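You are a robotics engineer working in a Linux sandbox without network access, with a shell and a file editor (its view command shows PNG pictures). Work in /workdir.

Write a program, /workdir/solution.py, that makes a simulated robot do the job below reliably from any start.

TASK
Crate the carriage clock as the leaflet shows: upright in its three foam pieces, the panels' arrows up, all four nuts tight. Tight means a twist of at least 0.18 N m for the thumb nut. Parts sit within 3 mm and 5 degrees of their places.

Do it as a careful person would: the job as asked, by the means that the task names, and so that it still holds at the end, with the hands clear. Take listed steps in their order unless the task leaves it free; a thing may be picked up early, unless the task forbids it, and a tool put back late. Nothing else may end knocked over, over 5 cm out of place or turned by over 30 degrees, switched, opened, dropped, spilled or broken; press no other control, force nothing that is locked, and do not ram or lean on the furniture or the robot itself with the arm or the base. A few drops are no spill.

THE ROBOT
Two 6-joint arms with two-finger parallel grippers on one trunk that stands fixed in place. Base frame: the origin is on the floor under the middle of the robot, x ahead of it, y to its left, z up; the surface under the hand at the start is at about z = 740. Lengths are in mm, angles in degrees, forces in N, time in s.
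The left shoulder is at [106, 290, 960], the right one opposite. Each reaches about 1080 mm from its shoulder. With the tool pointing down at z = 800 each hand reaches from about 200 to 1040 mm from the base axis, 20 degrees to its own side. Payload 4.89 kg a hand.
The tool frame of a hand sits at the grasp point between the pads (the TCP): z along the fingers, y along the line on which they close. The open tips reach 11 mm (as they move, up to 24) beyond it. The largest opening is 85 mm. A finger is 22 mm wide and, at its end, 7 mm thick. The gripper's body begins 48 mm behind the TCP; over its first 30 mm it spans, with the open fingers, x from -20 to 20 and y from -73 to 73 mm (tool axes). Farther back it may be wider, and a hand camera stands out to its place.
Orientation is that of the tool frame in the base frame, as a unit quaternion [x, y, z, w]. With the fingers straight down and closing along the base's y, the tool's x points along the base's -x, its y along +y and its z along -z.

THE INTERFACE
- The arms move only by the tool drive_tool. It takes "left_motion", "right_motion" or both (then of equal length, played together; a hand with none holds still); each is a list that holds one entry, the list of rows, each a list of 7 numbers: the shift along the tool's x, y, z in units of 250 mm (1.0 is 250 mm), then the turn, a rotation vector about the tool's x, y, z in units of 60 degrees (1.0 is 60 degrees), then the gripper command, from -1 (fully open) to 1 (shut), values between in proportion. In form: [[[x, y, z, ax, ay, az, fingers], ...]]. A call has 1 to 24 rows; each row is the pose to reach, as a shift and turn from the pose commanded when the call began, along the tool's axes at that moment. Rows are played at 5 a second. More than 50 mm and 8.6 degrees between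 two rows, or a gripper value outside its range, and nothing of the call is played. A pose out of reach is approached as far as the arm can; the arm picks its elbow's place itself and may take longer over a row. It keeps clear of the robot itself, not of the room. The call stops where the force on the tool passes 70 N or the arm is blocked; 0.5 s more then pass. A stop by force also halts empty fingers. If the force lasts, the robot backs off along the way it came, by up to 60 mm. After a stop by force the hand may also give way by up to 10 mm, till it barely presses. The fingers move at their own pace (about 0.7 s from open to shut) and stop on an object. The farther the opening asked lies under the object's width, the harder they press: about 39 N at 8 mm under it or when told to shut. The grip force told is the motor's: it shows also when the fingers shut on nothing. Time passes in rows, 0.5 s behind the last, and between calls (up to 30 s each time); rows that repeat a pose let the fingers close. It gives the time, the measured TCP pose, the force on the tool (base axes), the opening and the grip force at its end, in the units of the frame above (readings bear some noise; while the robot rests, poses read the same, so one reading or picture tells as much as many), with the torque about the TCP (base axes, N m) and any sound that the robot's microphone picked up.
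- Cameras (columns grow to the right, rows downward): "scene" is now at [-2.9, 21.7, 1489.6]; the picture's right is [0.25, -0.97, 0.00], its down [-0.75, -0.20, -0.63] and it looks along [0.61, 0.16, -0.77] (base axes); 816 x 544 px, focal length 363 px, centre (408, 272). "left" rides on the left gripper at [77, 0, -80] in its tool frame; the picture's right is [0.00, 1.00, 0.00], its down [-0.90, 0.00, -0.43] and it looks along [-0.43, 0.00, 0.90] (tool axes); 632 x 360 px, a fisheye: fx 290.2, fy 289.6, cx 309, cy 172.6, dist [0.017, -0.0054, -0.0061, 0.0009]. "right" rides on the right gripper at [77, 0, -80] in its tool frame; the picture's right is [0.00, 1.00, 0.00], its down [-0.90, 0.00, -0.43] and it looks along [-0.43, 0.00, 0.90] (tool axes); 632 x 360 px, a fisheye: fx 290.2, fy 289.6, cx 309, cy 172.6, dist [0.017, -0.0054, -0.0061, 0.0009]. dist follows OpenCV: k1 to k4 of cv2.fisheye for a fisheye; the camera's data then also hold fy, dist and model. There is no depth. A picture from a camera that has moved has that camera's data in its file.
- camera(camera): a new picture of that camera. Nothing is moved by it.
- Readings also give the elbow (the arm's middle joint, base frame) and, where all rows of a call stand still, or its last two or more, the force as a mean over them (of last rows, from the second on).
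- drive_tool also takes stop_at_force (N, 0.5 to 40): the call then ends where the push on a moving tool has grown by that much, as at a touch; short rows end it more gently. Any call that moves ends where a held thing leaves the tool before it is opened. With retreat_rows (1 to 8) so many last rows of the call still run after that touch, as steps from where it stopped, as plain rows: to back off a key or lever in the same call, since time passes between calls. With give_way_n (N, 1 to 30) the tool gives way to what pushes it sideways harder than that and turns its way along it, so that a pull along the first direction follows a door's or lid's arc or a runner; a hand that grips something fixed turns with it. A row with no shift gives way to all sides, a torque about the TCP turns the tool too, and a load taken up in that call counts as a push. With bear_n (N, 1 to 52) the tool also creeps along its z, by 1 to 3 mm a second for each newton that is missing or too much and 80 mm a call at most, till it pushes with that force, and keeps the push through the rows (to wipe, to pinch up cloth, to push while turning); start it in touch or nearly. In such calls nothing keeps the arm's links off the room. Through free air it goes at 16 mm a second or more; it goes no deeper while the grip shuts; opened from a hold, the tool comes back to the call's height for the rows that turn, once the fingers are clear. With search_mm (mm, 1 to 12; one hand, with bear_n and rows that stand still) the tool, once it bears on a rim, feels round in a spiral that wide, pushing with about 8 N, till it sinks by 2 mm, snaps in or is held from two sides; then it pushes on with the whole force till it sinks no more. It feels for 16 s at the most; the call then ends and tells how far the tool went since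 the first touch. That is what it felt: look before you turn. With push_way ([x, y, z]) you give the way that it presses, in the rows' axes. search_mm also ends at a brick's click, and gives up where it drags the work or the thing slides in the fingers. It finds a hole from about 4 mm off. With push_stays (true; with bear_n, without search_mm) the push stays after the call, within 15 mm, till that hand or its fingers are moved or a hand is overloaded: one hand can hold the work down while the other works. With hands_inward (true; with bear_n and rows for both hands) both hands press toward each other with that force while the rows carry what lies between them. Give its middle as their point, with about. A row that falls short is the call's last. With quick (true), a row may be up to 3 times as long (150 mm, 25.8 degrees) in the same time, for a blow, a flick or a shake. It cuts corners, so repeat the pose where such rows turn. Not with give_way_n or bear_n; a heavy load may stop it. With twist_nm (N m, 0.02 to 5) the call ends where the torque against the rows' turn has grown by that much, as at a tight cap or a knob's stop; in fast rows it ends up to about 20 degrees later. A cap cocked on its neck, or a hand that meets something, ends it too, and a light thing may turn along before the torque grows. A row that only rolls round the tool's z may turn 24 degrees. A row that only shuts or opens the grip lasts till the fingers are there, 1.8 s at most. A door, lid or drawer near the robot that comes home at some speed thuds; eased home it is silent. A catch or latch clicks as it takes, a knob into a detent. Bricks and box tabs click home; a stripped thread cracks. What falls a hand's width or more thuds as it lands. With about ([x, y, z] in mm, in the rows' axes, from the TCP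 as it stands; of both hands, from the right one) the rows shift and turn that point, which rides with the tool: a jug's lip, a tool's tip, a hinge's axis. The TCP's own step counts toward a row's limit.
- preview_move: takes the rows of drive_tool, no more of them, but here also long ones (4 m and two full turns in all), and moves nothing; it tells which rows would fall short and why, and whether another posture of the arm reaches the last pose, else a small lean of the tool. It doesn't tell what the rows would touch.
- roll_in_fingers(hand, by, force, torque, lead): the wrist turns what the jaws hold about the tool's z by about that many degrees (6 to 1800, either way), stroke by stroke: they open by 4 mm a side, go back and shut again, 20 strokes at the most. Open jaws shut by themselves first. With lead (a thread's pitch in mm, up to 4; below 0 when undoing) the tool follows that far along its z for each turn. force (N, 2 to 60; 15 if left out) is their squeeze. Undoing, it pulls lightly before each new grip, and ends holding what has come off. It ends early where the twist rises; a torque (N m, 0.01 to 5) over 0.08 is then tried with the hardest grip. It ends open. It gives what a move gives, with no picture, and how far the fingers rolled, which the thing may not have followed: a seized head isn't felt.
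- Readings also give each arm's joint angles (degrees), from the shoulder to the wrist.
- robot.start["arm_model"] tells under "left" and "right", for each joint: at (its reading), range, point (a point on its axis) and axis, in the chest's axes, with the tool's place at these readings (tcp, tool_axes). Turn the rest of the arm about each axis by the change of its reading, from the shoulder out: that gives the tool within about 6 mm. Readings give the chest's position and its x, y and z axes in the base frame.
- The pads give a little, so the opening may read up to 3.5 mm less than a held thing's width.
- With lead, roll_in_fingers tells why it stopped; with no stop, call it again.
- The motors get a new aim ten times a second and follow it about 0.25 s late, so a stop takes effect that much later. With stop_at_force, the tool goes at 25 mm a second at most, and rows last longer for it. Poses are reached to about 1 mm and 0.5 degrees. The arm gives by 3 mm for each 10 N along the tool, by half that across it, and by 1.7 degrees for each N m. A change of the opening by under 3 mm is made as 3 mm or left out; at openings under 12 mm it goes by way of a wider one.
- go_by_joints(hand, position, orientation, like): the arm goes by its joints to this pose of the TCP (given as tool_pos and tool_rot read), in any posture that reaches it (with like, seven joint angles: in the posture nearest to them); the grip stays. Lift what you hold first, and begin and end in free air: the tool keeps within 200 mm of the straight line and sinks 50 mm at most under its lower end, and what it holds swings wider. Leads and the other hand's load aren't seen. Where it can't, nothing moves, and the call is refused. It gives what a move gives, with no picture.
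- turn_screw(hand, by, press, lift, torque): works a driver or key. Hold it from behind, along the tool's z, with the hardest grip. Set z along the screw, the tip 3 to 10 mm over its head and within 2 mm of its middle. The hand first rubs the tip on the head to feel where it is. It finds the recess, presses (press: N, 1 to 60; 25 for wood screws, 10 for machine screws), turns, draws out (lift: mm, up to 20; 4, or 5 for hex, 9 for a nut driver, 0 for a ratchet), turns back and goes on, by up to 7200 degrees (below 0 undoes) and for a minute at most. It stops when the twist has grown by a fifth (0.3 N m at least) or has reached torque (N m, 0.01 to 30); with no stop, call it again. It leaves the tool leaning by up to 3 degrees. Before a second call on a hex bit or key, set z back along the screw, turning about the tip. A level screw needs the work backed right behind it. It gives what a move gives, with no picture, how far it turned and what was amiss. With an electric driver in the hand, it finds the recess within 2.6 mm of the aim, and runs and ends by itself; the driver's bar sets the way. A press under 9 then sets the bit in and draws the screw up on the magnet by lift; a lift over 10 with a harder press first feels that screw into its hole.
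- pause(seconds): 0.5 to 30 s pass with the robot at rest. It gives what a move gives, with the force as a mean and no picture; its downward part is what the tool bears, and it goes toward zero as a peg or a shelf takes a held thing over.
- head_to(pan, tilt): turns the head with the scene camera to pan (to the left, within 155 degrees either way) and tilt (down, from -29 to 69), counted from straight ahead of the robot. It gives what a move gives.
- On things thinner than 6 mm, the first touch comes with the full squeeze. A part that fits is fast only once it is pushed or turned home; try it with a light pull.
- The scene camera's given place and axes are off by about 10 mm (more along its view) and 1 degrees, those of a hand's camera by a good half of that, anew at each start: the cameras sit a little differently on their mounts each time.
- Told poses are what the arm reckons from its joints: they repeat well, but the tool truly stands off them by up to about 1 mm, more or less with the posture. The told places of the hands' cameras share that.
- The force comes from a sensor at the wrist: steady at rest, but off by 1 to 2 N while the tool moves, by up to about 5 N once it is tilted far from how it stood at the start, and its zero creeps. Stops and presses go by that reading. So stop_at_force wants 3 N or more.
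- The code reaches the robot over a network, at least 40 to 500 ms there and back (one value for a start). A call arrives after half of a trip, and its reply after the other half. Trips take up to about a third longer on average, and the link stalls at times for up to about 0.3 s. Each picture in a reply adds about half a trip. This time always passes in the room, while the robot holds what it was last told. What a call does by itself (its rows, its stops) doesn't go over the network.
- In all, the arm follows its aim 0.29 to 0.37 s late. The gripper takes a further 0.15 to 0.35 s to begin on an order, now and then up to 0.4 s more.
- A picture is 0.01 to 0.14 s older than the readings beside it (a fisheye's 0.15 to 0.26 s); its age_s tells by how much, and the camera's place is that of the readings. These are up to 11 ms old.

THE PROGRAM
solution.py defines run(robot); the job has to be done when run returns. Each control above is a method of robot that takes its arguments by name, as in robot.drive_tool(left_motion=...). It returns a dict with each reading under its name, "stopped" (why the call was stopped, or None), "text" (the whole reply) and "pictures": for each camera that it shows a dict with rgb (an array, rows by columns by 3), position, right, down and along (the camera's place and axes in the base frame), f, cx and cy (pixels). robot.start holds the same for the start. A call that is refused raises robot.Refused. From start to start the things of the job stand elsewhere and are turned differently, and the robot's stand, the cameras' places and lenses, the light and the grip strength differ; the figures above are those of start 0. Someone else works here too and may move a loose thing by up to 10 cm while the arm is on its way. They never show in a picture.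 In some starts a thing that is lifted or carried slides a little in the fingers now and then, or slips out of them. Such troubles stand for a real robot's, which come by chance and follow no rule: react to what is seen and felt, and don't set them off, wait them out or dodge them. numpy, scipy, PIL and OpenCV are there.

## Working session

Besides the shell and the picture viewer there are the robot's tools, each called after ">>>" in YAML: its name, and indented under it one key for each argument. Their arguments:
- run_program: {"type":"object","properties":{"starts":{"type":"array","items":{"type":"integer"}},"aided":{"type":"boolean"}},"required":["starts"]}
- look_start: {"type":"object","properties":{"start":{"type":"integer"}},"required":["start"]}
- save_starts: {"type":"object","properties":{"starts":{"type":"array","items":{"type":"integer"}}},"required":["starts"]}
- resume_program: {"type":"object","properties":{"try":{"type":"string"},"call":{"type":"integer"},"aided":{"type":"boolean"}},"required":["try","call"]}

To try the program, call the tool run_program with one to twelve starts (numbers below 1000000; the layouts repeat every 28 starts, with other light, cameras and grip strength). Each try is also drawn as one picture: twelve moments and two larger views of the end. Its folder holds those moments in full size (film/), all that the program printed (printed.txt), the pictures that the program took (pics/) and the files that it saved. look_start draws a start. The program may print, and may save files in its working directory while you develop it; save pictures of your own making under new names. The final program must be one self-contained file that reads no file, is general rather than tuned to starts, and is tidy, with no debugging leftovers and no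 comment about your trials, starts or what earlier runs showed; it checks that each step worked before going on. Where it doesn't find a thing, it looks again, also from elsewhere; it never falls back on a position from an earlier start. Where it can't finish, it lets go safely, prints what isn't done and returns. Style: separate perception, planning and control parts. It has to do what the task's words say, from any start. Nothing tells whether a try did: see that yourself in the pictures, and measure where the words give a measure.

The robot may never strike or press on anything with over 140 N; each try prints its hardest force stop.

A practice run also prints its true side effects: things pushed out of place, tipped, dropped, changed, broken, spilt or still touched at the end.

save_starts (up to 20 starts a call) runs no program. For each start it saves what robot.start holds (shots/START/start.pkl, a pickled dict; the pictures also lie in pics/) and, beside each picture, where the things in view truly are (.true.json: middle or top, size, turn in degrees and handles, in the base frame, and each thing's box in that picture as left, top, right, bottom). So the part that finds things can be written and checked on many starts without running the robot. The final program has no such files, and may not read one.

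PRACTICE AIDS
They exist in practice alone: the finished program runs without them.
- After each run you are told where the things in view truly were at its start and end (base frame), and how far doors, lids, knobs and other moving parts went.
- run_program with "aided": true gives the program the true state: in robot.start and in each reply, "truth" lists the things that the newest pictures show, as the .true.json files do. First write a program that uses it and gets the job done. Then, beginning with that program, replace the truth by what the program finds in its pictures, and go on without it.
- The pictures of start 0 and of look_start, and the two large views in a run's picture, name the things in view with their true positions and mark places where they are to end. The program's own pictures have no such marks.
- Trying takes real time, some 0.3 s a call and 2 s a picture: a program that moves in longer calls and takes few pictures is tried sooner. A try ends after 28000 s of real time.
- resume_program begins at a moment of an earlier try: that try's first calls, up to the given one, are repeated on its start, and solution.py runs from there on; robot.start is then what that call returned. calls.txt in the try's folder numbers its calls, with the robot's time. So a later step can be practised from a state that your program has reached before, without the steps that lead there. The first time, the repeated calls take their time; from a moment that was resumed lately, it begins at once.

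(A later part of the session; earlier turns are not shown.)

```bash
cd /workdir && for s in 0 3 6 9 12 13 14 17 22 24; do echo "-- $s"; W=150 dev/lg 015 $s "===== 7" | grep -A8 "== plan panel" | grep "plan panel\|track panel" | cut -c1-100 | head -21; done 2>&1 | head -170
```

```text
-- 0
== plan panel left slot [ 423 -211  800] tilt 0 lean 0 heading 82 open 22 22 cost 9.96
== plan panel left slot [ 423 -226  811] tilt 1 lean 0 heading 81 open 22 22 cost 8.75
  track panel [0.39 0.63 0.58] [-4.17  2.87 -2.92  0.27  1.68  0.8 ]
  track panel [0.6 0.54 0.54] [-0.39  0.17 -0.35 -0.08  0.31 -0.42]
== plan panel left slot [ 416 -244  801] tilt 1 lean 0 heading 80 open 22 22 cost 9.62
  track panel [0.59 0.6 0.22] [ 2.48 -3.82  0.19 -1.36 -0.6   1.11]
  track panel [0.51 0.38 0.32] [ 0.    0.1  -0.27 -0.03  0.04  0.05]
== plan panel left slot [ 430 -166  800] tilt 0 lean 0 heading 81 open 22 22 cost 9.31
  track panel [0.76] [-0.58 -0.05  0.04  0.1   0.13  0.03]
  track panel [0.78] [ 0.37 -0.    0.26  0.    0.06 -0.12]
== plan panel left slot [ 543 -229  800] tilt 0 lean 0 heading 81 open 14 22 cost 8.07
  track panel [0.76] [-0.08  0.22  0.04 -0.4   0.12  0.17]
  track panel [0.72] [-0.1  -0.06  0.41 -0.    0.15 -0.06]
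== plan panel right slot [ 507 -238  800] tilt 2 lean 0 heading 81 open 22 22 cost 7.74
  track panel [0.78] [ 1.16 -0.07 -0.01  0.1  -0.25 -0.08]
== plan panel right slot [ 466 -220  800] tilt 1 lean 0 heading 81 open 22 22 cost 9.92
  track panel [0.82] [-2.28  0.36 -0.14 -0.51 -0.08 -0.09]
  track panel [0.83] [ 0.13  0.03  0.12  0.04  0.12 -0.04]
== plan panel right slot [ 467 -218  800] tilt 0 lean 0 heading 81 open 22 22 cost 9.91
  track panel [0.77] [-0.89  0.23 -0.17 -0.25 -0.03  0.11]
  track panel [0.84] [-0.09  0.03  0.08 -0.11  0.   -0.33]
-- 3
== plan panel left slot [ 558 -248  800] tilt 0 lean 0 heading 72 open 14 22 cost 10.85
== plan panel left slot [ 588 -258  801] tilt 0 lean 0 heading 72 open 22 22 cost 8.83
  track panel [0.51 0.43 0.32] [ 0.89  0.24 -0.07 -0.47  0.07 -0.93]
  track panel [0.62 0.43 0.67] [15.55 12.84  1.83  2.99 -0.28 -0.25]
== plan panel left slot [ 592 -276  802] tilt 2 lean 0 heading 71 open 14 22 cost 9.21
  track panel [0.69 0.64 0.73] [-16.59  -7.08  -1.09  -3.69  -0.03   0.84]
== plan panel left slot [ 595 -260  801] tilt 1 lean 0 heading 71 open 14 22 cost 9.23
  track panel [0.85] [-0.3   0.05 -0.29 -0.11 -0.17 -0.13]
  track panel [0.84] [-0.07  0.02 -0.48 -0.06 -0.13  0.02]
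== plan panel right slot [ 664 -284  801] tilt 1 lean 0 heading 72 open 22 22 cost 10.78
== plan panel right slot [ 671 -284  801] tilt 1 lean 0 heading 71 open 22 22 cost 10.22
  track panel [0.51 0.48 0.48] [-0.4   0.07 -0.08 -0.16  0.12 -0.37]
  track panel [0.62 0.61 0.59] [-0.03  1.12 -0.24  0.64  0.11 -0.03]
== plan panel right slot [ 626 -270  801] tilt 0 lean -10 heading 72 open 14 22 cost 14.54
  track panel [0.6 0.27 0.43] [-1.66  0.2   0.04 -0.35 -0.14 -0.93]
  track panel [0.54 0.33 0.28] [-0.03 -0.01 -0.03  0.02 -0.05  0.  ]
== plan panel right slot [ 629 -260  787] tilt 3 lean -10 heading -109 open 14 22 cost 15.07
  track panel [0.46 0.52 0.63] [-19.89   3.55  11.46   1.21  20.18  -0.69]
-- 6
== plan panel right slot [ 590 -391  799] tilt 0 lean -10 heading -78 open 22 22 cost 10.59
== plan panel right slot [ 630 -383  800] tilt 0 lean 0 heading -78 open 22 22 cost 6.31
  track panel [0.82] [ 0.04 -0.09 -0.39 -0.   -0.21  0.  ]
  track panel [0.83] [ 0.46 -0.04 -0.33 -0.01 -0.11 -0.16]
== plan panel right slot [ 669 -375  799] tilt 0 lean 0 heading -78 open 22 22 cost 4.93
  track panel [0.81] [-0.28 -0.13 -0.21  0.03  0.01  0.06]
  track panel [0.82] [ 0.4  -0.15 -0.29 -0.05 -0.23 -0.22]
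== plan panel right slot [ 708 -367  800] tilt 0 lean 0 heading -78 open 22 22 cost 6.59
  track panel [0.75] [-1.   -0.16 -0.14  0.24  0.25 -0.34]
  track panel [0.78] [-0.38  0.01  0.07 -0.11  0.25  0.54]
-- 9
== plan panel right slot [ 448 -320  800] tilt 1 lean 0 heading -86 open 22 22 cost 7.56
  track panel [0.83] [-1.09 -0.01 -0.05  0.04  0.06 -0.21]
== plan panel right slot [ 489 -316  801] tilt 0 lean 0 heading -85 open 22 22 cost 6.61
  track panel [0.85] [ 1.03  0.1  -0.24 -0.06 -0.04 -0.34]
  track panel [0.8] [ 0.01  0.09 -0.38  0.17 -0.13  0.09]
== plan panel right slot [ 528 -313  801] tilt 0 lean 0 heading -86 open 22 22 cost 6.91
  track panel [0.84] [ 1.29  0.08 -0.18 -0.13 -0.04 -0.18]
  track panel [0.79] [ 0.23  0.12 -0.02  0.16 -0.27  0.09]
== plan panel right slot [ 568 -310  801] tilt 0 lean 0 heading -86 open 22 22 cost 4.95
  track panel [0.74] [-1.06 -0.07 -0.12  0.13  0.17  0.  ]
  track panel [0.68 0.65 0.65] [-0.26 -0.11 -0.23 -0.16  0.16 -0.29]
== plan panel right slot [ 486 -294  819] tilt 10 lean 0 heading -82 open 22 22 cost 6.53
  track panel [0.56 0.33 0.52] [-0.23  0.49 -0.97 -0.95 -0.84 -1.88]
  track panel [0.54 0.56 0.55] [-10.01   1.83  -2.62   0.83   4.4    0.09]
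== plan panel right slot [ 482 -287  829] tilt 16 lean 0 heading -82 open 22 22 cost 6.73
  track panel [0.44 0.25 0.37] [ 0.81  0.29 -0.04 -0.55  1.44 -2.57]
  track panel [0.34 0.35 0.24] [ 3.51 -5.49  2.54 -5.08  0.61  0.9 ]
-- 12
== plan panel right slot [ 494 -352  801] tilt 1 lean 0 heading -88 open 22 22 cost 7.37
  track panel [0.82] [ 1.18 -0.09 -0.07  0.04 -0.09  0.21]
  track panel [0.8] [-0.06 -0.48 -0.57 -0.43 -0.04 -0.42]
== plan panel right slot [ 535 -351  801] tilt 0 lean 0 heading -88 open 22 22 cost 5.86
  track panel [0.78] [-1.48  0.11 -0.13 -0.18  0.14  0.17]
  track panel [0.73] [-0.16 -0.24  0.06  0.09  0.19 -0.49]
== plan panel right slot [ 575 -349  801] tilt 0 lean 0 heading -88 open 22 22 cost 4.75
  track panel [0.81] [ 1.4  -0.02 -0.06  0.01  0.03  0.01]
  track panel [0.8] [-0.19 -0.24 -0.09 -0.12 -0.06 -0.14]
== plan panel right slot [ 615 -348  801] tilt 0 lean 0 heading -88 open 22 22 cost 6.22
  track panel [0.78] [ 1.89 -0.07 -0.07  0.13 -0.04  0.  ]
  track panel [0.75] [-0.09 -0.15 -0.13 -0.09 -0.11 -0.16]
-- 13
== plan panel left slot [ 626 -230  800] tilt 0 lean 0 heading 87 open 22 22 cost 10.46
== plan panel left slot [ 585 -228  800] tilt 1 lean 0 heading 87 open 22 22 cost 8.12
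  track panel [0.76] [ 0.79  0.26 -0.1  -0.41 -0.02 -0.1 ]
  track panel [0.79] [-2.12  0.09 -0.13 -0.01 -0.09 -0.27]
== plan panel left slot [ 587 -243  808] tilt 10 lean 0 heading -91 open 22 22 cost 8.48
  track panel [0.3 0.28 0.55] [-16.81  11.04 -12.79   3.98   4.44  -1.9 ]
== plan panel left slot [ 664 -226  800] tilt 2 lean 0 heading -93 open 22 22 cost 9.12
  track panel [0.8] [ 3.47  0.18 -0.06 -0.35 -0.05  0.42]
  track panel [0.81] [ 0.7   3.84 -0.46  1.86 -0.21  0.07]
== plan panel right slot [ 546 -226  800] tilt 0 lean 0 heading 87 open 22 22 cost 7.65
  track panel [0.73] [-0.25 -0.05  0.01  0.09  0.15  0.03]
== plan panel right slot [ 594 -233  793] tilt 7 lean 0 heading -93 open 22 22 cost 8.67
  track panel [0.59 0.51 0.34] [ 0.01 -0.12  0.    0.23  0.    0.  ]
  track panel [0.61 0.41 0.27] [ 0.    0.07 -0.15  0.06  0.03 -0.3 ]
== plan panel right slot [ 594 -187  812] tilt 6 lean 0 heading -90 open 22 22 cost 10.9
  track panel [0.44 0.37 0.5] [-10.62   2.11  -7.69   2.62   3.41   2.44]
== plan panel right slot [ 594 -180  804] tilt 7 lean 0 heading -87 open 22 22 cost 10.53
  track panel [0.37 0.47 0.35] [-3.23  8.86 -1.37  4.4  -0.26 -0.37]
  track panel [0.44 0.33 0.38] [-0.59  0.3  -0.13  0.01  0.86 -0.29]
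== plan panel right slot [ 596 -192  801] tilt 1 lean 0 heading -90 open 22 22 cost 8.97
  track panel [0.71] [-1.1   0.3  -0.04 -0.56 -0.04 -3.21]
-- 14
== plan panel right slot [ 591 -311  801] tilt 0 lean -20 heading 82 open 22 22 cost 14.47
  track panel [0.8] [-0.01  0.64 -0.03  0.32 -0.12 -0.24]
  track panel [0.78] [-0.72 -0.22 -0.59 -0.08  0.07  0.02]
== plan panel right slot [ 627 -323  801] tilt 4 lean -10 heading 83 open 22 22 cost 11.42
  track panel [0.78] [-1.22  0.24 -0.36  0.05  0.03 -0.38]
  track panel [0.79] [-0.47 -0.71 -0.54 -0.24  0.14  0.25]
== plan panel right slot [ 710 -327  801] tilt 0 lean -10 heading 82 open 22 22 cost 10.37
  track panel [0.8] [-0.05 -0.07 -0.26  0.14  0.13 -0.15]
  track panel [0.81] [ 0.78 -1.08 -0.45 -0.48 -0.15 -0.01]
== plan panel right slot [ 670 -323  801] tilt 0 lean -10 heading -98 open 14 22 cost 12.88
  track panel [0.86] [-1.05 -0.57 -0.27 -0.28 -0.05 -0.13]
  track panel [0.85] [ 0.08  0.11 -0.28 -0.03  0.02  0.  ]
== plan panel right slot [ 671 -311  820] tilt 13 lean -10 heading -98 open 14 22 cost 11.05
  track panel [0.4 0.39 0.66] [-20.13  -0.21 -25.33   0.23  20.42   0.85]
-- 17
== plan panel right slot [ 526 -345  800] tilt 0 lean 0 heading 84 open 22 22 cost 7.01
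  track panel [0.82] [-0.52  0.11 -0.13 -0.19 -0.04 -0.22]
  track panel [0.8] [-0.39 -0.01 -0.18  0.01  0.05  0.1 ]
== plan panel right slot [ 566 -349  800] tilt 0 lean 0 heading 84 open 22 22 cost 6.51
  track panel [0.8] [ 0.27 -0.12 -0.08  0.29  0.09 -0.11]
  track panel [0.74] [ 0.5   0.1  -0.11 -0.03  0.06 -0.06]
== plan panel right slot [ 606 -353  800] tilt 0 lean 0 heading 84 open 22 22 cost 4.73
  track panel [0.81] [ 0.42 -0.09 -0.11  0.23  0.03  0.1 ]
  track panel [0.79] [ 0.33  0.09 -0.05 -0.01  0.07 -0.14]
== plan panel right slot [ 646 -357  801] tilt 1 lean 0 heading 84 open 22 22 cost 6.45
  track panel [0.79] [ 0.16 -0.11 -0.25  0.36  0.04 -0.17]
  track panel [0.76] [ 0.16  0.12 -0.39 -0.    0.18  0.09]
-- 22
== plan panel right slot [ 403 -362  801] tilt 0 lean 0 heading 88 open 22 22 cost 6.2
  track panel [0.84] [-0.71  0.04 -0.17 -0.08 -0.17  0.04]
  track panel [0.84] [-0.23 -0.07 -0.17 -0.03  0.01  0.  ]
== plan panel right slot [ 483 -363  801] tilt 0 lean 0 heading 89 open 22 22 cost 5.84
  track panel [0.74] [ 0.25  0.05 -0.09 -0.06 -0.02 -0.09]
  track panel [0.68 0.66 0.62] [ 0.37 -0.03 -0.22  0.03  0.04 -0.24]
== plan panel right slot [ 363 -360  801] tilt 0 lean 0 heading 88 open 22 22 cost 5.06
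  track panel [0.82] [-0.65  0.   -0.14 -0.03 -0.12 -0.06]
  track panel [0.8] [-0.32 -0.09 -0.15 -0.03  0.07  0.17]
== plan panel right slot [ 443 -362  801] tilt 0 lean 0 heading 88 open 22 22 cost 7.12
  track panel [0.8] [-0.35  0.   -0.24 -0.14 -0.06 -0.17]
  track panel [0.78] [-0.27 -0.2  -0.16  0.04 -0.02  0.28]
-- 24
== plan panel right slot [ 415 -418  800] tilt 1 lean 0 heading 90 open 22 22 cost 6.54
  track panel [0.77] [-0.56 -0.1  -0.12  0.14  0.18 -0.5 ]
  track panel [0.74] [ 0.5   0.01  0.06  0.01 -0.01  0.31]
== plan panel right slot [ 456 -419  801] tilt 0 lean 0 heading 90 open 22 22 cost 4.81
  track panel [0.78] [ 0.26 -0.06 -0.26  0.06  0.18 -0.13]
  track panel [0.76] [-0.02 -0.05 -0.23 -0.14  0.11  0.2 ]
== plan panel right slot [ 496 -419  801] tilt 0 lean 0 heading 90 open 22 22 cost 4.49
  track panel [0.81] [-0.15 -0.04 -0.27  0.05  0.22 -0.23]
  track panel [0.79] [-0.02  0.04 -0.15 -0.01  0.19 -0.02]
== plan panel right slot [ 535 -420  801] tilt 1 lean 0 heading 90 open 22 22 cost 5.93
  track panel [0.68 0.63 0.46] [-0.89 -0.07 -0.25  0.1  -0.04 -0.74]
  track panel [0.66 0.65 0.36] [ 0.71 -0.1  -0.68 -0.11  0.43  0.14]
```

```bash
cd /workdir && ls src dev && wc -l src/*.py && cat src/a_geometry.py src/b_shapes.py
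```

```text
dev:
build.py
collect.py
dv.py
ed.py
ex.py
exp1.py
exp2.py
head.py
lg
meas.py
mk
mont.py
py
scenes
show.py
tfind.py
tload.py
touches.py
tplan.py
trace.py
tscene.py
vfind.py
vs.py
x_probe.py

src:
a_geometry.py
b_shapes.py
c_camera.py
d_finding.py
e_scene.py
f_reach.py
g_grasps.py
h_planner.py
i_control.py
j_job.py
   156 src/a_geometry.py
   234 src/b_shapes.py
   382 src/c_camera.py
   333 src/d_finding.py
   211 src/e_scene.py
    87 src/f_reach.py
   112 src/g_grasps.py
   293 src/h_planner.py
   118 src/i_control.py
   341 src/j_job.py
  2267 total
import itertools
import math
from dataclasses import dataclass, replace
from functools import cached_property, lru_cache

import cv2
import numpy as np
from scipy import ndimage
from scipy.linalg import block_diag
from scipy.spatial import cKDTree
from scipy.spatial.transform import Rotation


# ======================================================================
# Geometry (mm and degrees; a pose is a 4 x 4 matrix)
# ======================================================================

UP = np.array([0.0, 0.0, 1.0])
DOWN = np.diag([-1.0, 1.0, -1.0])     # fingers down, camera on the robot's side


def unit(v):
    v = np.asarray(v, float)
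    return v / np.maximum(np.linalg.norm(v, axis=-1, keepdims=True), 1e-9)


def spin(rotvec):
    """Rotation matrix of a rotation vector given in degrees."""
    return Rotation.from_rotvec(np.asarray(rotvec, float), degrees=True).as_matrix()


def rot_x(angle):
    c, s = math.cos(math.radians(angle)), math.sin(math.radians(angle))
    return np.array([[1.0, 0, 0], [0, c, -s], [0, s, c]])


def rot_y(angle):
    c, s = math.cos(math.radians(angle)), math.sin(math.radians(angle))
    return np.array([[c, 0, s], [0, 1.0, 0], [-s, 0, c]])


def rot_z(angle):
    c, s = math.cos(math.radians(angle)), math.sin(math.radians(angle))
    return np.array([[c, -s, 0], [s, c, 0], [0, 0, 1.0]])


def rotvec_of(rot):
    return Rotation.from_matrix(rot[:3, :3]).as_rotvec(degrees=True)


def pose(position=(0, 0, 0), rot=None):
    T = np.eye(4)
    T[:3, 3] = position
    if rot is not None:
        T[:3, :3] = rot
    return T


def flat_pose(x, y, z, yaw=0.0):
    return pose((x, y, z), rot_z(yaw))


def inv(T):
    return pose(-T[:3, :3].T @ T[:3, 3], T[:3, :3].T)


def poses(positions, rots):
    """A stack of poses."""
    positions, rots = np.asarray(positions, float), np.asarray(rots, float)
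    T = np.zeros(np.broadcast_shapes(positions.shape[:-1], rots.shape[:-2]) + (4, 4))
    T[..., :3, :3], T[..., :3, 3], T[..., 3, 3] = rots, positions, 1.0
    return T


def apply(T, points):
    return np.asarray(points, float) @ T[:3, :3].T + T[:3, 3]


def shifted(T, by):
    """The pose moved by a vector of the outer frame."""
    return pose(T[:3, 3] + np.asarray(by, float), T[:3, :3])


def yaw_of(T):
    return math.degrees(math.atan2(T[1, 0], T[0, 0]))


def tilt_of(T):
    return math.degrees(math.acos(np.clip(T[2, 2], -1, 1)))


def wrap(angle, period=360.0):
    return (angle + period / 2) % period - period / 2


def gap(A, B):
    """Distance and angle between two poses."""
    return (float(np.linalg.norm(A[:3, 3] - B[:3, 3])),
            float(np.linalg.norm(rotvec_of(A[:3, :3].T @ B[:3, :3]))))


def blend(A, B, share):
    turn = rotvec_of(A[:3, :3].T @ B[:3, :3])
    return pose(A[:3, 3] + share * (B[:3, 3] - A[:3, 3]), A[:3, :3] @ spin(share * turn))


def frame_with_z(z, x_hint=(1.0, 0.0, 0.0)):
    """A rotation with the given z axis and its x axis nearest to the hint."""
    z = unit(z)
    x = np.asarray(x_hint, float) - z * np.dot(x_hint, z)
    if np.linalg.norm(x) < 1e-3:
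        x = np.cross(z, (0.0, 1.0, 0.1))
    x = unit(x)
    return np.column_stack([x, np.cross(z, x), z])


def box_distance(points, boxes):
    """Distance of each point to the nearest of some axis-aligned boxes, negative inside."""
    middle, half = boxes.mean(1), (boxes[:, 1] - boxes[:, 0]) / 2
    x, y, z = (np.abs(points[:, k] - middle[:, k, None]) - half[:, k, None] for k in range(3))
    outside = np.sqrt(np.maximum(x, 0) ** 2 + np.maximum(y, 0) ** 2 + np.maximum(z, 0) ** 2)
    return (outside + np.minimum(np.maximum(np.maximum(x, y), z), 0)).min(0)


def grown(boxes, margin):
    return boxes + np.array([[-margin], [margin]])


def within(points, bounds, margin):
    """Which points lie in a box, or within a margin of it."""
    inside = (points > bounds[0] - margin) & (points < bounds[1] + margin)
    return inside[:, 0] & inside[:, 1] & inside[:, 2]


def grid_points(*axes):
    return np.stack(np.meshgrid(*axes, indexing="ij"), -1).reshape(-1, len(axes))


def lean_of(tool):
    """The rotation vector that leans a tool from straight down to where it points."""
    axis = np.cross(-UP, tool[:3, 2])
    return unit(axis) * math.degrees(math.acos(np.clip(-tool[2, 2], -1, 1)))


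def heading_of(tool):
    """A tool's turn about its own axis, counted like a yaw: 0 with the camera on the robot's side."""
    return yaw_of(spin(-lean_of(tool)) @ tool[:3, :3] @ DOWN)


def tool_pose(position, heading=0.0, lean=(0.0, 0.0, 0.0)):
    return pose(position, spin(lean) @ rot_z(heading) @ DOWN)


def backed(tool, distance):
    """A tool pose drawn back along the fingers."""
    return tool @ pose((0.0, 0.0, -distance))
from a_geometry import *


# ======================================================================
# Shapes of the parts and of the hand
# ======================================================================

class Shape:
    """A rigid shape made of blocks (x0, x1, y0, y1, z0, z1), less some cut-outs.

    It holds boxes that hide things, solids for clearance tests, and points along its
    edges for matching with pictures. Rings (x, y, z, radius, facing) are circular edges
    of a face that looks up (1) or down (-1), a hole's with a negative radius;
    rods (x, y, z0, z1, radius) are upright cylinders, seen by their outline.
    Points lie a step apart, but no edge has fewer than least.
    """

    def __init__(self, blocks=(), cuts=(), rings=(), rods=(), extras=(), step=3.0, least=2):
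        self.boxes = np.zeros((0, 2, 3))
        self.ridges = []          # straight convex edges: both ends and the normal of one face
        self._rows = []
        if len(blocks):
            self._add_blocks(np.reshape(blocks, (-1, 3, 2)), np.reshape(cuts, (-1, 3, 2)), step, least)
        for x, y, z, radius, facing in rings:
            for a in np.linspace(0, 2 * np.pi, int(max(12, 7 * radius / step)), endpoint=False):
                c, s = math.cos(a), math.sin(a)
                wall = (c, s, 0) if radius > 0 else facing * UP
                self._add_point((x + radius * c, y + radius * s, z), (-s, c, 0), facing * UP, wall, (99, 99), 0)
        for x, y, z0, z1, radius in rods:
            for z, side in itertools.product(np.arange(z0 + 1, z1, step), (-radius, radius)):
                self._add_point((x, y, z), UP, 0 * UP, 0 * UP, (99, 99), side)
        rows = np.array(self._rows)
        self.points, self.tangents = rows[:, 0:3], rows[:, 3:6]
        self.normals = rows[:, 6:12].reshape(-1, 2, 3)
        self.face_widths, self.bulge = rows[:, 12:14], rows[:, 14]
        self.samples = np.random.default_rng(0).permutation(np.flatnonzero(self.bulge == 0))
        self.solids = np.concatenate([self.boxes, np.reshape(extras, (-1, 3, 2)).transpose(0, 2, 1)])
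        self.screens = self.boxes if len(blocks) else self.solids
        self.bounds = np.array([self.solids[:, 0].min(0), self.solids[:, 1].max(0)])
        self.corners = grid_points(*self.bounds.T)
        self.hull = np.concatenate([grid_points(*box.T) for box in self.solids])
        self.centre = self.bounds.mean(0)
        self.radius = float(np.linalg.norm(self.bounds[1] - self.centre))
        inner = (self.points - 2.5 * self.normals.sum(1))[self.samples]
        self.inner = inner[box_distance(inner, self.solids) < 0]

    def _add_point(self, point, tangent, normal_a, normal_b, widths, bulge):
        self._rows.append([*point, *tangent, *normal_a, *normal_b, *widths, bulge])

    def _add_blocks(self, blocks, cuts, step, least):
        planes = [np.unique(np.concatenate([blocks[:, k].ravel(), cuts[:, k].ravel()])) for k in range(3)]
        middles = np.stack(np.meshgrid(*[(p[1:] + p[:-1]) / 2 for p in planes], indexing="ij"), -1)

        def covered(boxes):
            inside = (middles[..., None, :] > boxes[:, :, 0]) & (middles[..., None, :] < boxes[:, :, 1])
            return inside.all(-1).any(-1)

        full = covered(blocks) & ~covered(cuts)
        self.boxes = self._merge_cells(full.copy(), planes)
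        for axis in range(3):
            order = [axis, (axis + 1) % 3, (axis + 2) % 3]
            self._add_edges(np.pad(full, 1).transpose(order), [planes[k] for k in order], np.eye(3)[order], step, least)

    @staticmethod
    def _merge_cells(left, planes):
        boxes = []
        while left.any():
            lo = np.argwhere(left)[0]
            hi = lo + 1
            for axis in range(3):
                while hi[axis] < left.shape[axis]:
                    wider = hi + np.eye(3, dtype=int)[axis]
                    if not left[tuple(map(slice, lo, wider))].all():
                        break
                    hi = wider
            left[tuple(map(slice, lo, hi))] = False
            boxes.append([[planes[k][end[k]] for k in range(3)] for end in (lo, hi)])
        return np.array(boxes, float)

    def _add_edges(self, full, planes, axes, step, least):
        """Edges along axes[0] lie where one or three of the four cells round a grid line are solid."""
        for j, k in itertools.product(range(len(planes[1])), range(len(planes[2]))):
            around = full[1:-1, j:j + 2, k:k + 2]
            start = 0
            for pattern, run in itertools.groupby(map(tuple, around.reshape(-1, 4))):
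                first, start = start, start + len(list(run))
                if sum(pattern) not in (1, 3):
                    continue
                convex = sum(pattern) == 1
                a, b = divmod(pattern.index(convex), 2)
                sign = -1 if convex else 1
                normals = sign * (2 * a - 1) * axes[1], sign * (2 * b - 1) * axes[2]
                cells = full[first + 1]
                widths = (self._face_width(cells[j] != cells[j + 1], planes[2], k, b),
                          self._face_width(cells[:, k] != cells[:, k + 1], planes[1], j, a))
                lo, hi = planes[0][first], planes[0][start]
                if convex:
                    self.ridges.append([np.array([t, planes[1][j], planes[2][k]]) @ axes for t in (lo, hi)] + [normals[0]])
                count = int(max(least, round((hi - lo) / step)))
                for t in np.linspace(lo, hi, 2 * count + 1)[1::2]:
                    point = np.array([t, planes[1][j], planes[2][k]]) @ axes
                    self._add_point(point, axes[0], *normals, widths, 0)

    @staticmethod
    def _face_width(is_face, plane, index, upward):
        end = index
        while is_face[end + upward]:
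            end += 1 if upward else -1
        return abs(plane[end] - plane[index])


def block(length, width, z0, z1, x=0.0, y=0.0):
    return (x - length / 2, x + length / 2, y - width / 2, y + width / 2, z0, z1)


TABLE_Z = 740.0
CORNERS = [(-1, -1), (1, -1), (1, 1), (-1, 1)]
ROD_OFFSET = 68.0
ROD_XY = [(ROD_OFFSET * a, ROD_OFFSET * b) for a, b in CORNERS]
DECK_Z = 26.0
ROD_TOP_Z = 172.0
NUT_HEIGHT = 16.0


def foam(height, cuts):
    notches = [block(23, 23, 0, height, 63 * a, 63 * b) for a, b in CORNERS]
    return Shape([block(126, 126, 0, height)], notches + cuts)


# Each part has its origin in the middle of its underside (a post: in its middle).
SHAPES = {
    "base": Shape([block(170, 170, 16, DECK_Z)]
                  + [block(40, 40, 0, 16, 64 * a, 64 * b) for a, b in CORNERS]
                  + [block(104, 10, DECK_Z, 34, y=79 * a) for a in (-1, 1)]
                  + [block(10, 104, DECK_Z, 34, x=79 * a) for a in (-1, 1)],
                  rings=[(x, y, ROD_TOP_Z, -2.8, 1) for x, y in ROD_XY],
                  rods=[(x, y, DECK_Z + 10, ROD_TOP_Z - 3, 2.8) for x, y in ROD_XY],
                  extras=[block(6, 6, DECK_Z, ROD_TOP_Z, x, y) for x, y in ROD_XY]),
    "cradle": foam(34, [block(51, 51, 12, 34)]),
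    "collar": foam(54, [block(51, 51, 0, 54)]),
    "pad": foam(20, [block(30, 36, 0, 20, x=30 * a) for a in (-1, 1)]),
    "clock": Shape([block(47, 47, 0.9, 6), block(44.6, 44.6, 6, 62.5), block(47, 47, 62.5, 66.8)],
                   extras=[block(44, 44, 0, 1), block(30, 6, 66.8, 75)]),
    "post": Shape([block(30, 30, -55, 55)],
                  [block(8, 8, -55, 55), block(12, 8, -55, 55, x=15), block(8, 12, -55, 55, y=15)]),
    "panel": Shape([block(116, 6, 0, 109)]),
    "top": Shape([block(170, 170, 0, 6), block(90, 18, 6, 20)], rings=[(x, y, 6, -4.2, 1) for x, y in ROD_XY]),
    "bar": Shape([block(170, 24, 0, 12)], rings=[(ROD_OFFSET * a, 0, 12, -4.2, 1) for a in (-1, 1)]),
    "nut": Shape(rings=[(0, 0, NUT_HEIGHT, 13.6, 1), (0, 0, NUT_HEIGHT, -3.0, 1), (0, 0, 5, 13.6, -1),
                        (0, 0, 0, 8.5, -1), (0, 0, 0, -3.0, -1)],
                 rods=[(0, 0, 6, NUT_HEIGHT, 13.6), (0, 0, 0, 4, 8.5)],
                 extras=[block(*size, 5, NUT_HEIGHT) for size in ((26, 7), (23, 13), (13, 23), (7, 26))]
                 + [block(12, 12, 0, 5)], step=2.5),
    "pegboard": Shape([block(110, 110, 0, 8)], extras=[block(6, 6, 8, 26, 34 * a, 34 * b) for a, b in CORNERS]),
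    "rack": Shape([block(150, 150, 0, 6)]),
}
# A held panel is seen edge on, so that only its short edges tell where it is.
HELD_SHAPES = {"panel": Shape([block(116, 6, 0, 109)], least=14)}
END_OVER_END = pose(rot=rot_z(90) @ rot_x(180))     # leaves a post looking the same


def tip_reach(opening):
    """How far the finger tips reach beyond the TCP; they swing on a four-bar linkage."""
    return -32.6 + math.sqrt(57.15 ** 2 - (min(opening, 86) / 2 - 5.2) ** 2)


def both_fingers(blocks):
    return blocks + [(x0, x1, -y1, -y0, z0, z1) for x0, x1, y0, y1, z0, z1 in blocks]


@lru_cache(maxsize=None)
def hand_shape(opening):
    """Fingers, links, body and camera in the tool frame, for an opening in whole mm."""
    half, tip = opening / 2, tip_reach(opening)
    links = [(-11, 11, half, half + 7.5, tip - 42, tip),
             (-11, 11, half, half + 14, tip - 44, tip - 9),
             (-14, 14, half, half + 31, tip - 62, tip - 44),
             (-19, 19, min(half + 2, 20), (half + 104) / 2, -70, tip - 58),
             (-19, 19, 0, 73, -105, -66)]
    body = [block(40, 50, -105, -48), block(76, 44, -190, -100), block(44, 76, -190, -100),
            block(62, 62, -190, -100), (-56, -30, -16, 16, -125, -87),
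            (30, 64, -6, 6, -134, -108), (62, 100, -15, 15, -125, -88)]
    return Shape(both_fingers(links) + body, step=5.0)


def pad_shape(opening):
    """The two grey finger pads as the hand's own camera sees them."""
    half, tip = opening / 2, tip_reach(opening)
    return Shape(both_fingers([(-10.8, 10.8, half + 0.1, half + 6.9, tip - 38.2, tip - 3.4)]), step=1.5)


@dataclass(eq=False)
class Body:
    """A shape at a pose T: in the base frame, in the frame of the body it sits on, or in a hand's tool frame."""
    kind: str
    T: np.ndarray
    on_hand: bool = False
    shape: Shape = None
    sits_on: object = None
    support: float = 0.0
    only_in: object = None

    def __post_init__(self):
        self.shape = self.shape or SHAPES[self.kind]

    @property
    def world(self):
        return self.sits_on.T @ self.T if self.sits_on else self.T

    def pose_in(self, view):
        return view.tool @ self.T if self.on_hand else self.world

    @property
    def centre(self):
        return apply(self.world, self.shape.centre)

    @property
    def corners(self):
        return apply(self.world, self.shape.corners)


def clearance(shape, T, bodies, enough=12.0):
    """The least gap between a shape at a pose and some bodies, negative where they overlap."""
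    least = enough
    for body in bodies:
        if np.linalg.norm(apply(T, shape.centre) - body.centre) > shape.radius + body.shape.radius + enough:
            continue
        between = inv(body.world) @ T
        for a, b, D in ((shape, body.shape, between), (body.shape, shape, inv(between))):
            points = apply(D, a.points)
            points = points[within(points, b.bounds, max(least, 0.0))]
            if len(points):
                least = min(least, float(box_distance(points, b.solids).min()))
    return least
```

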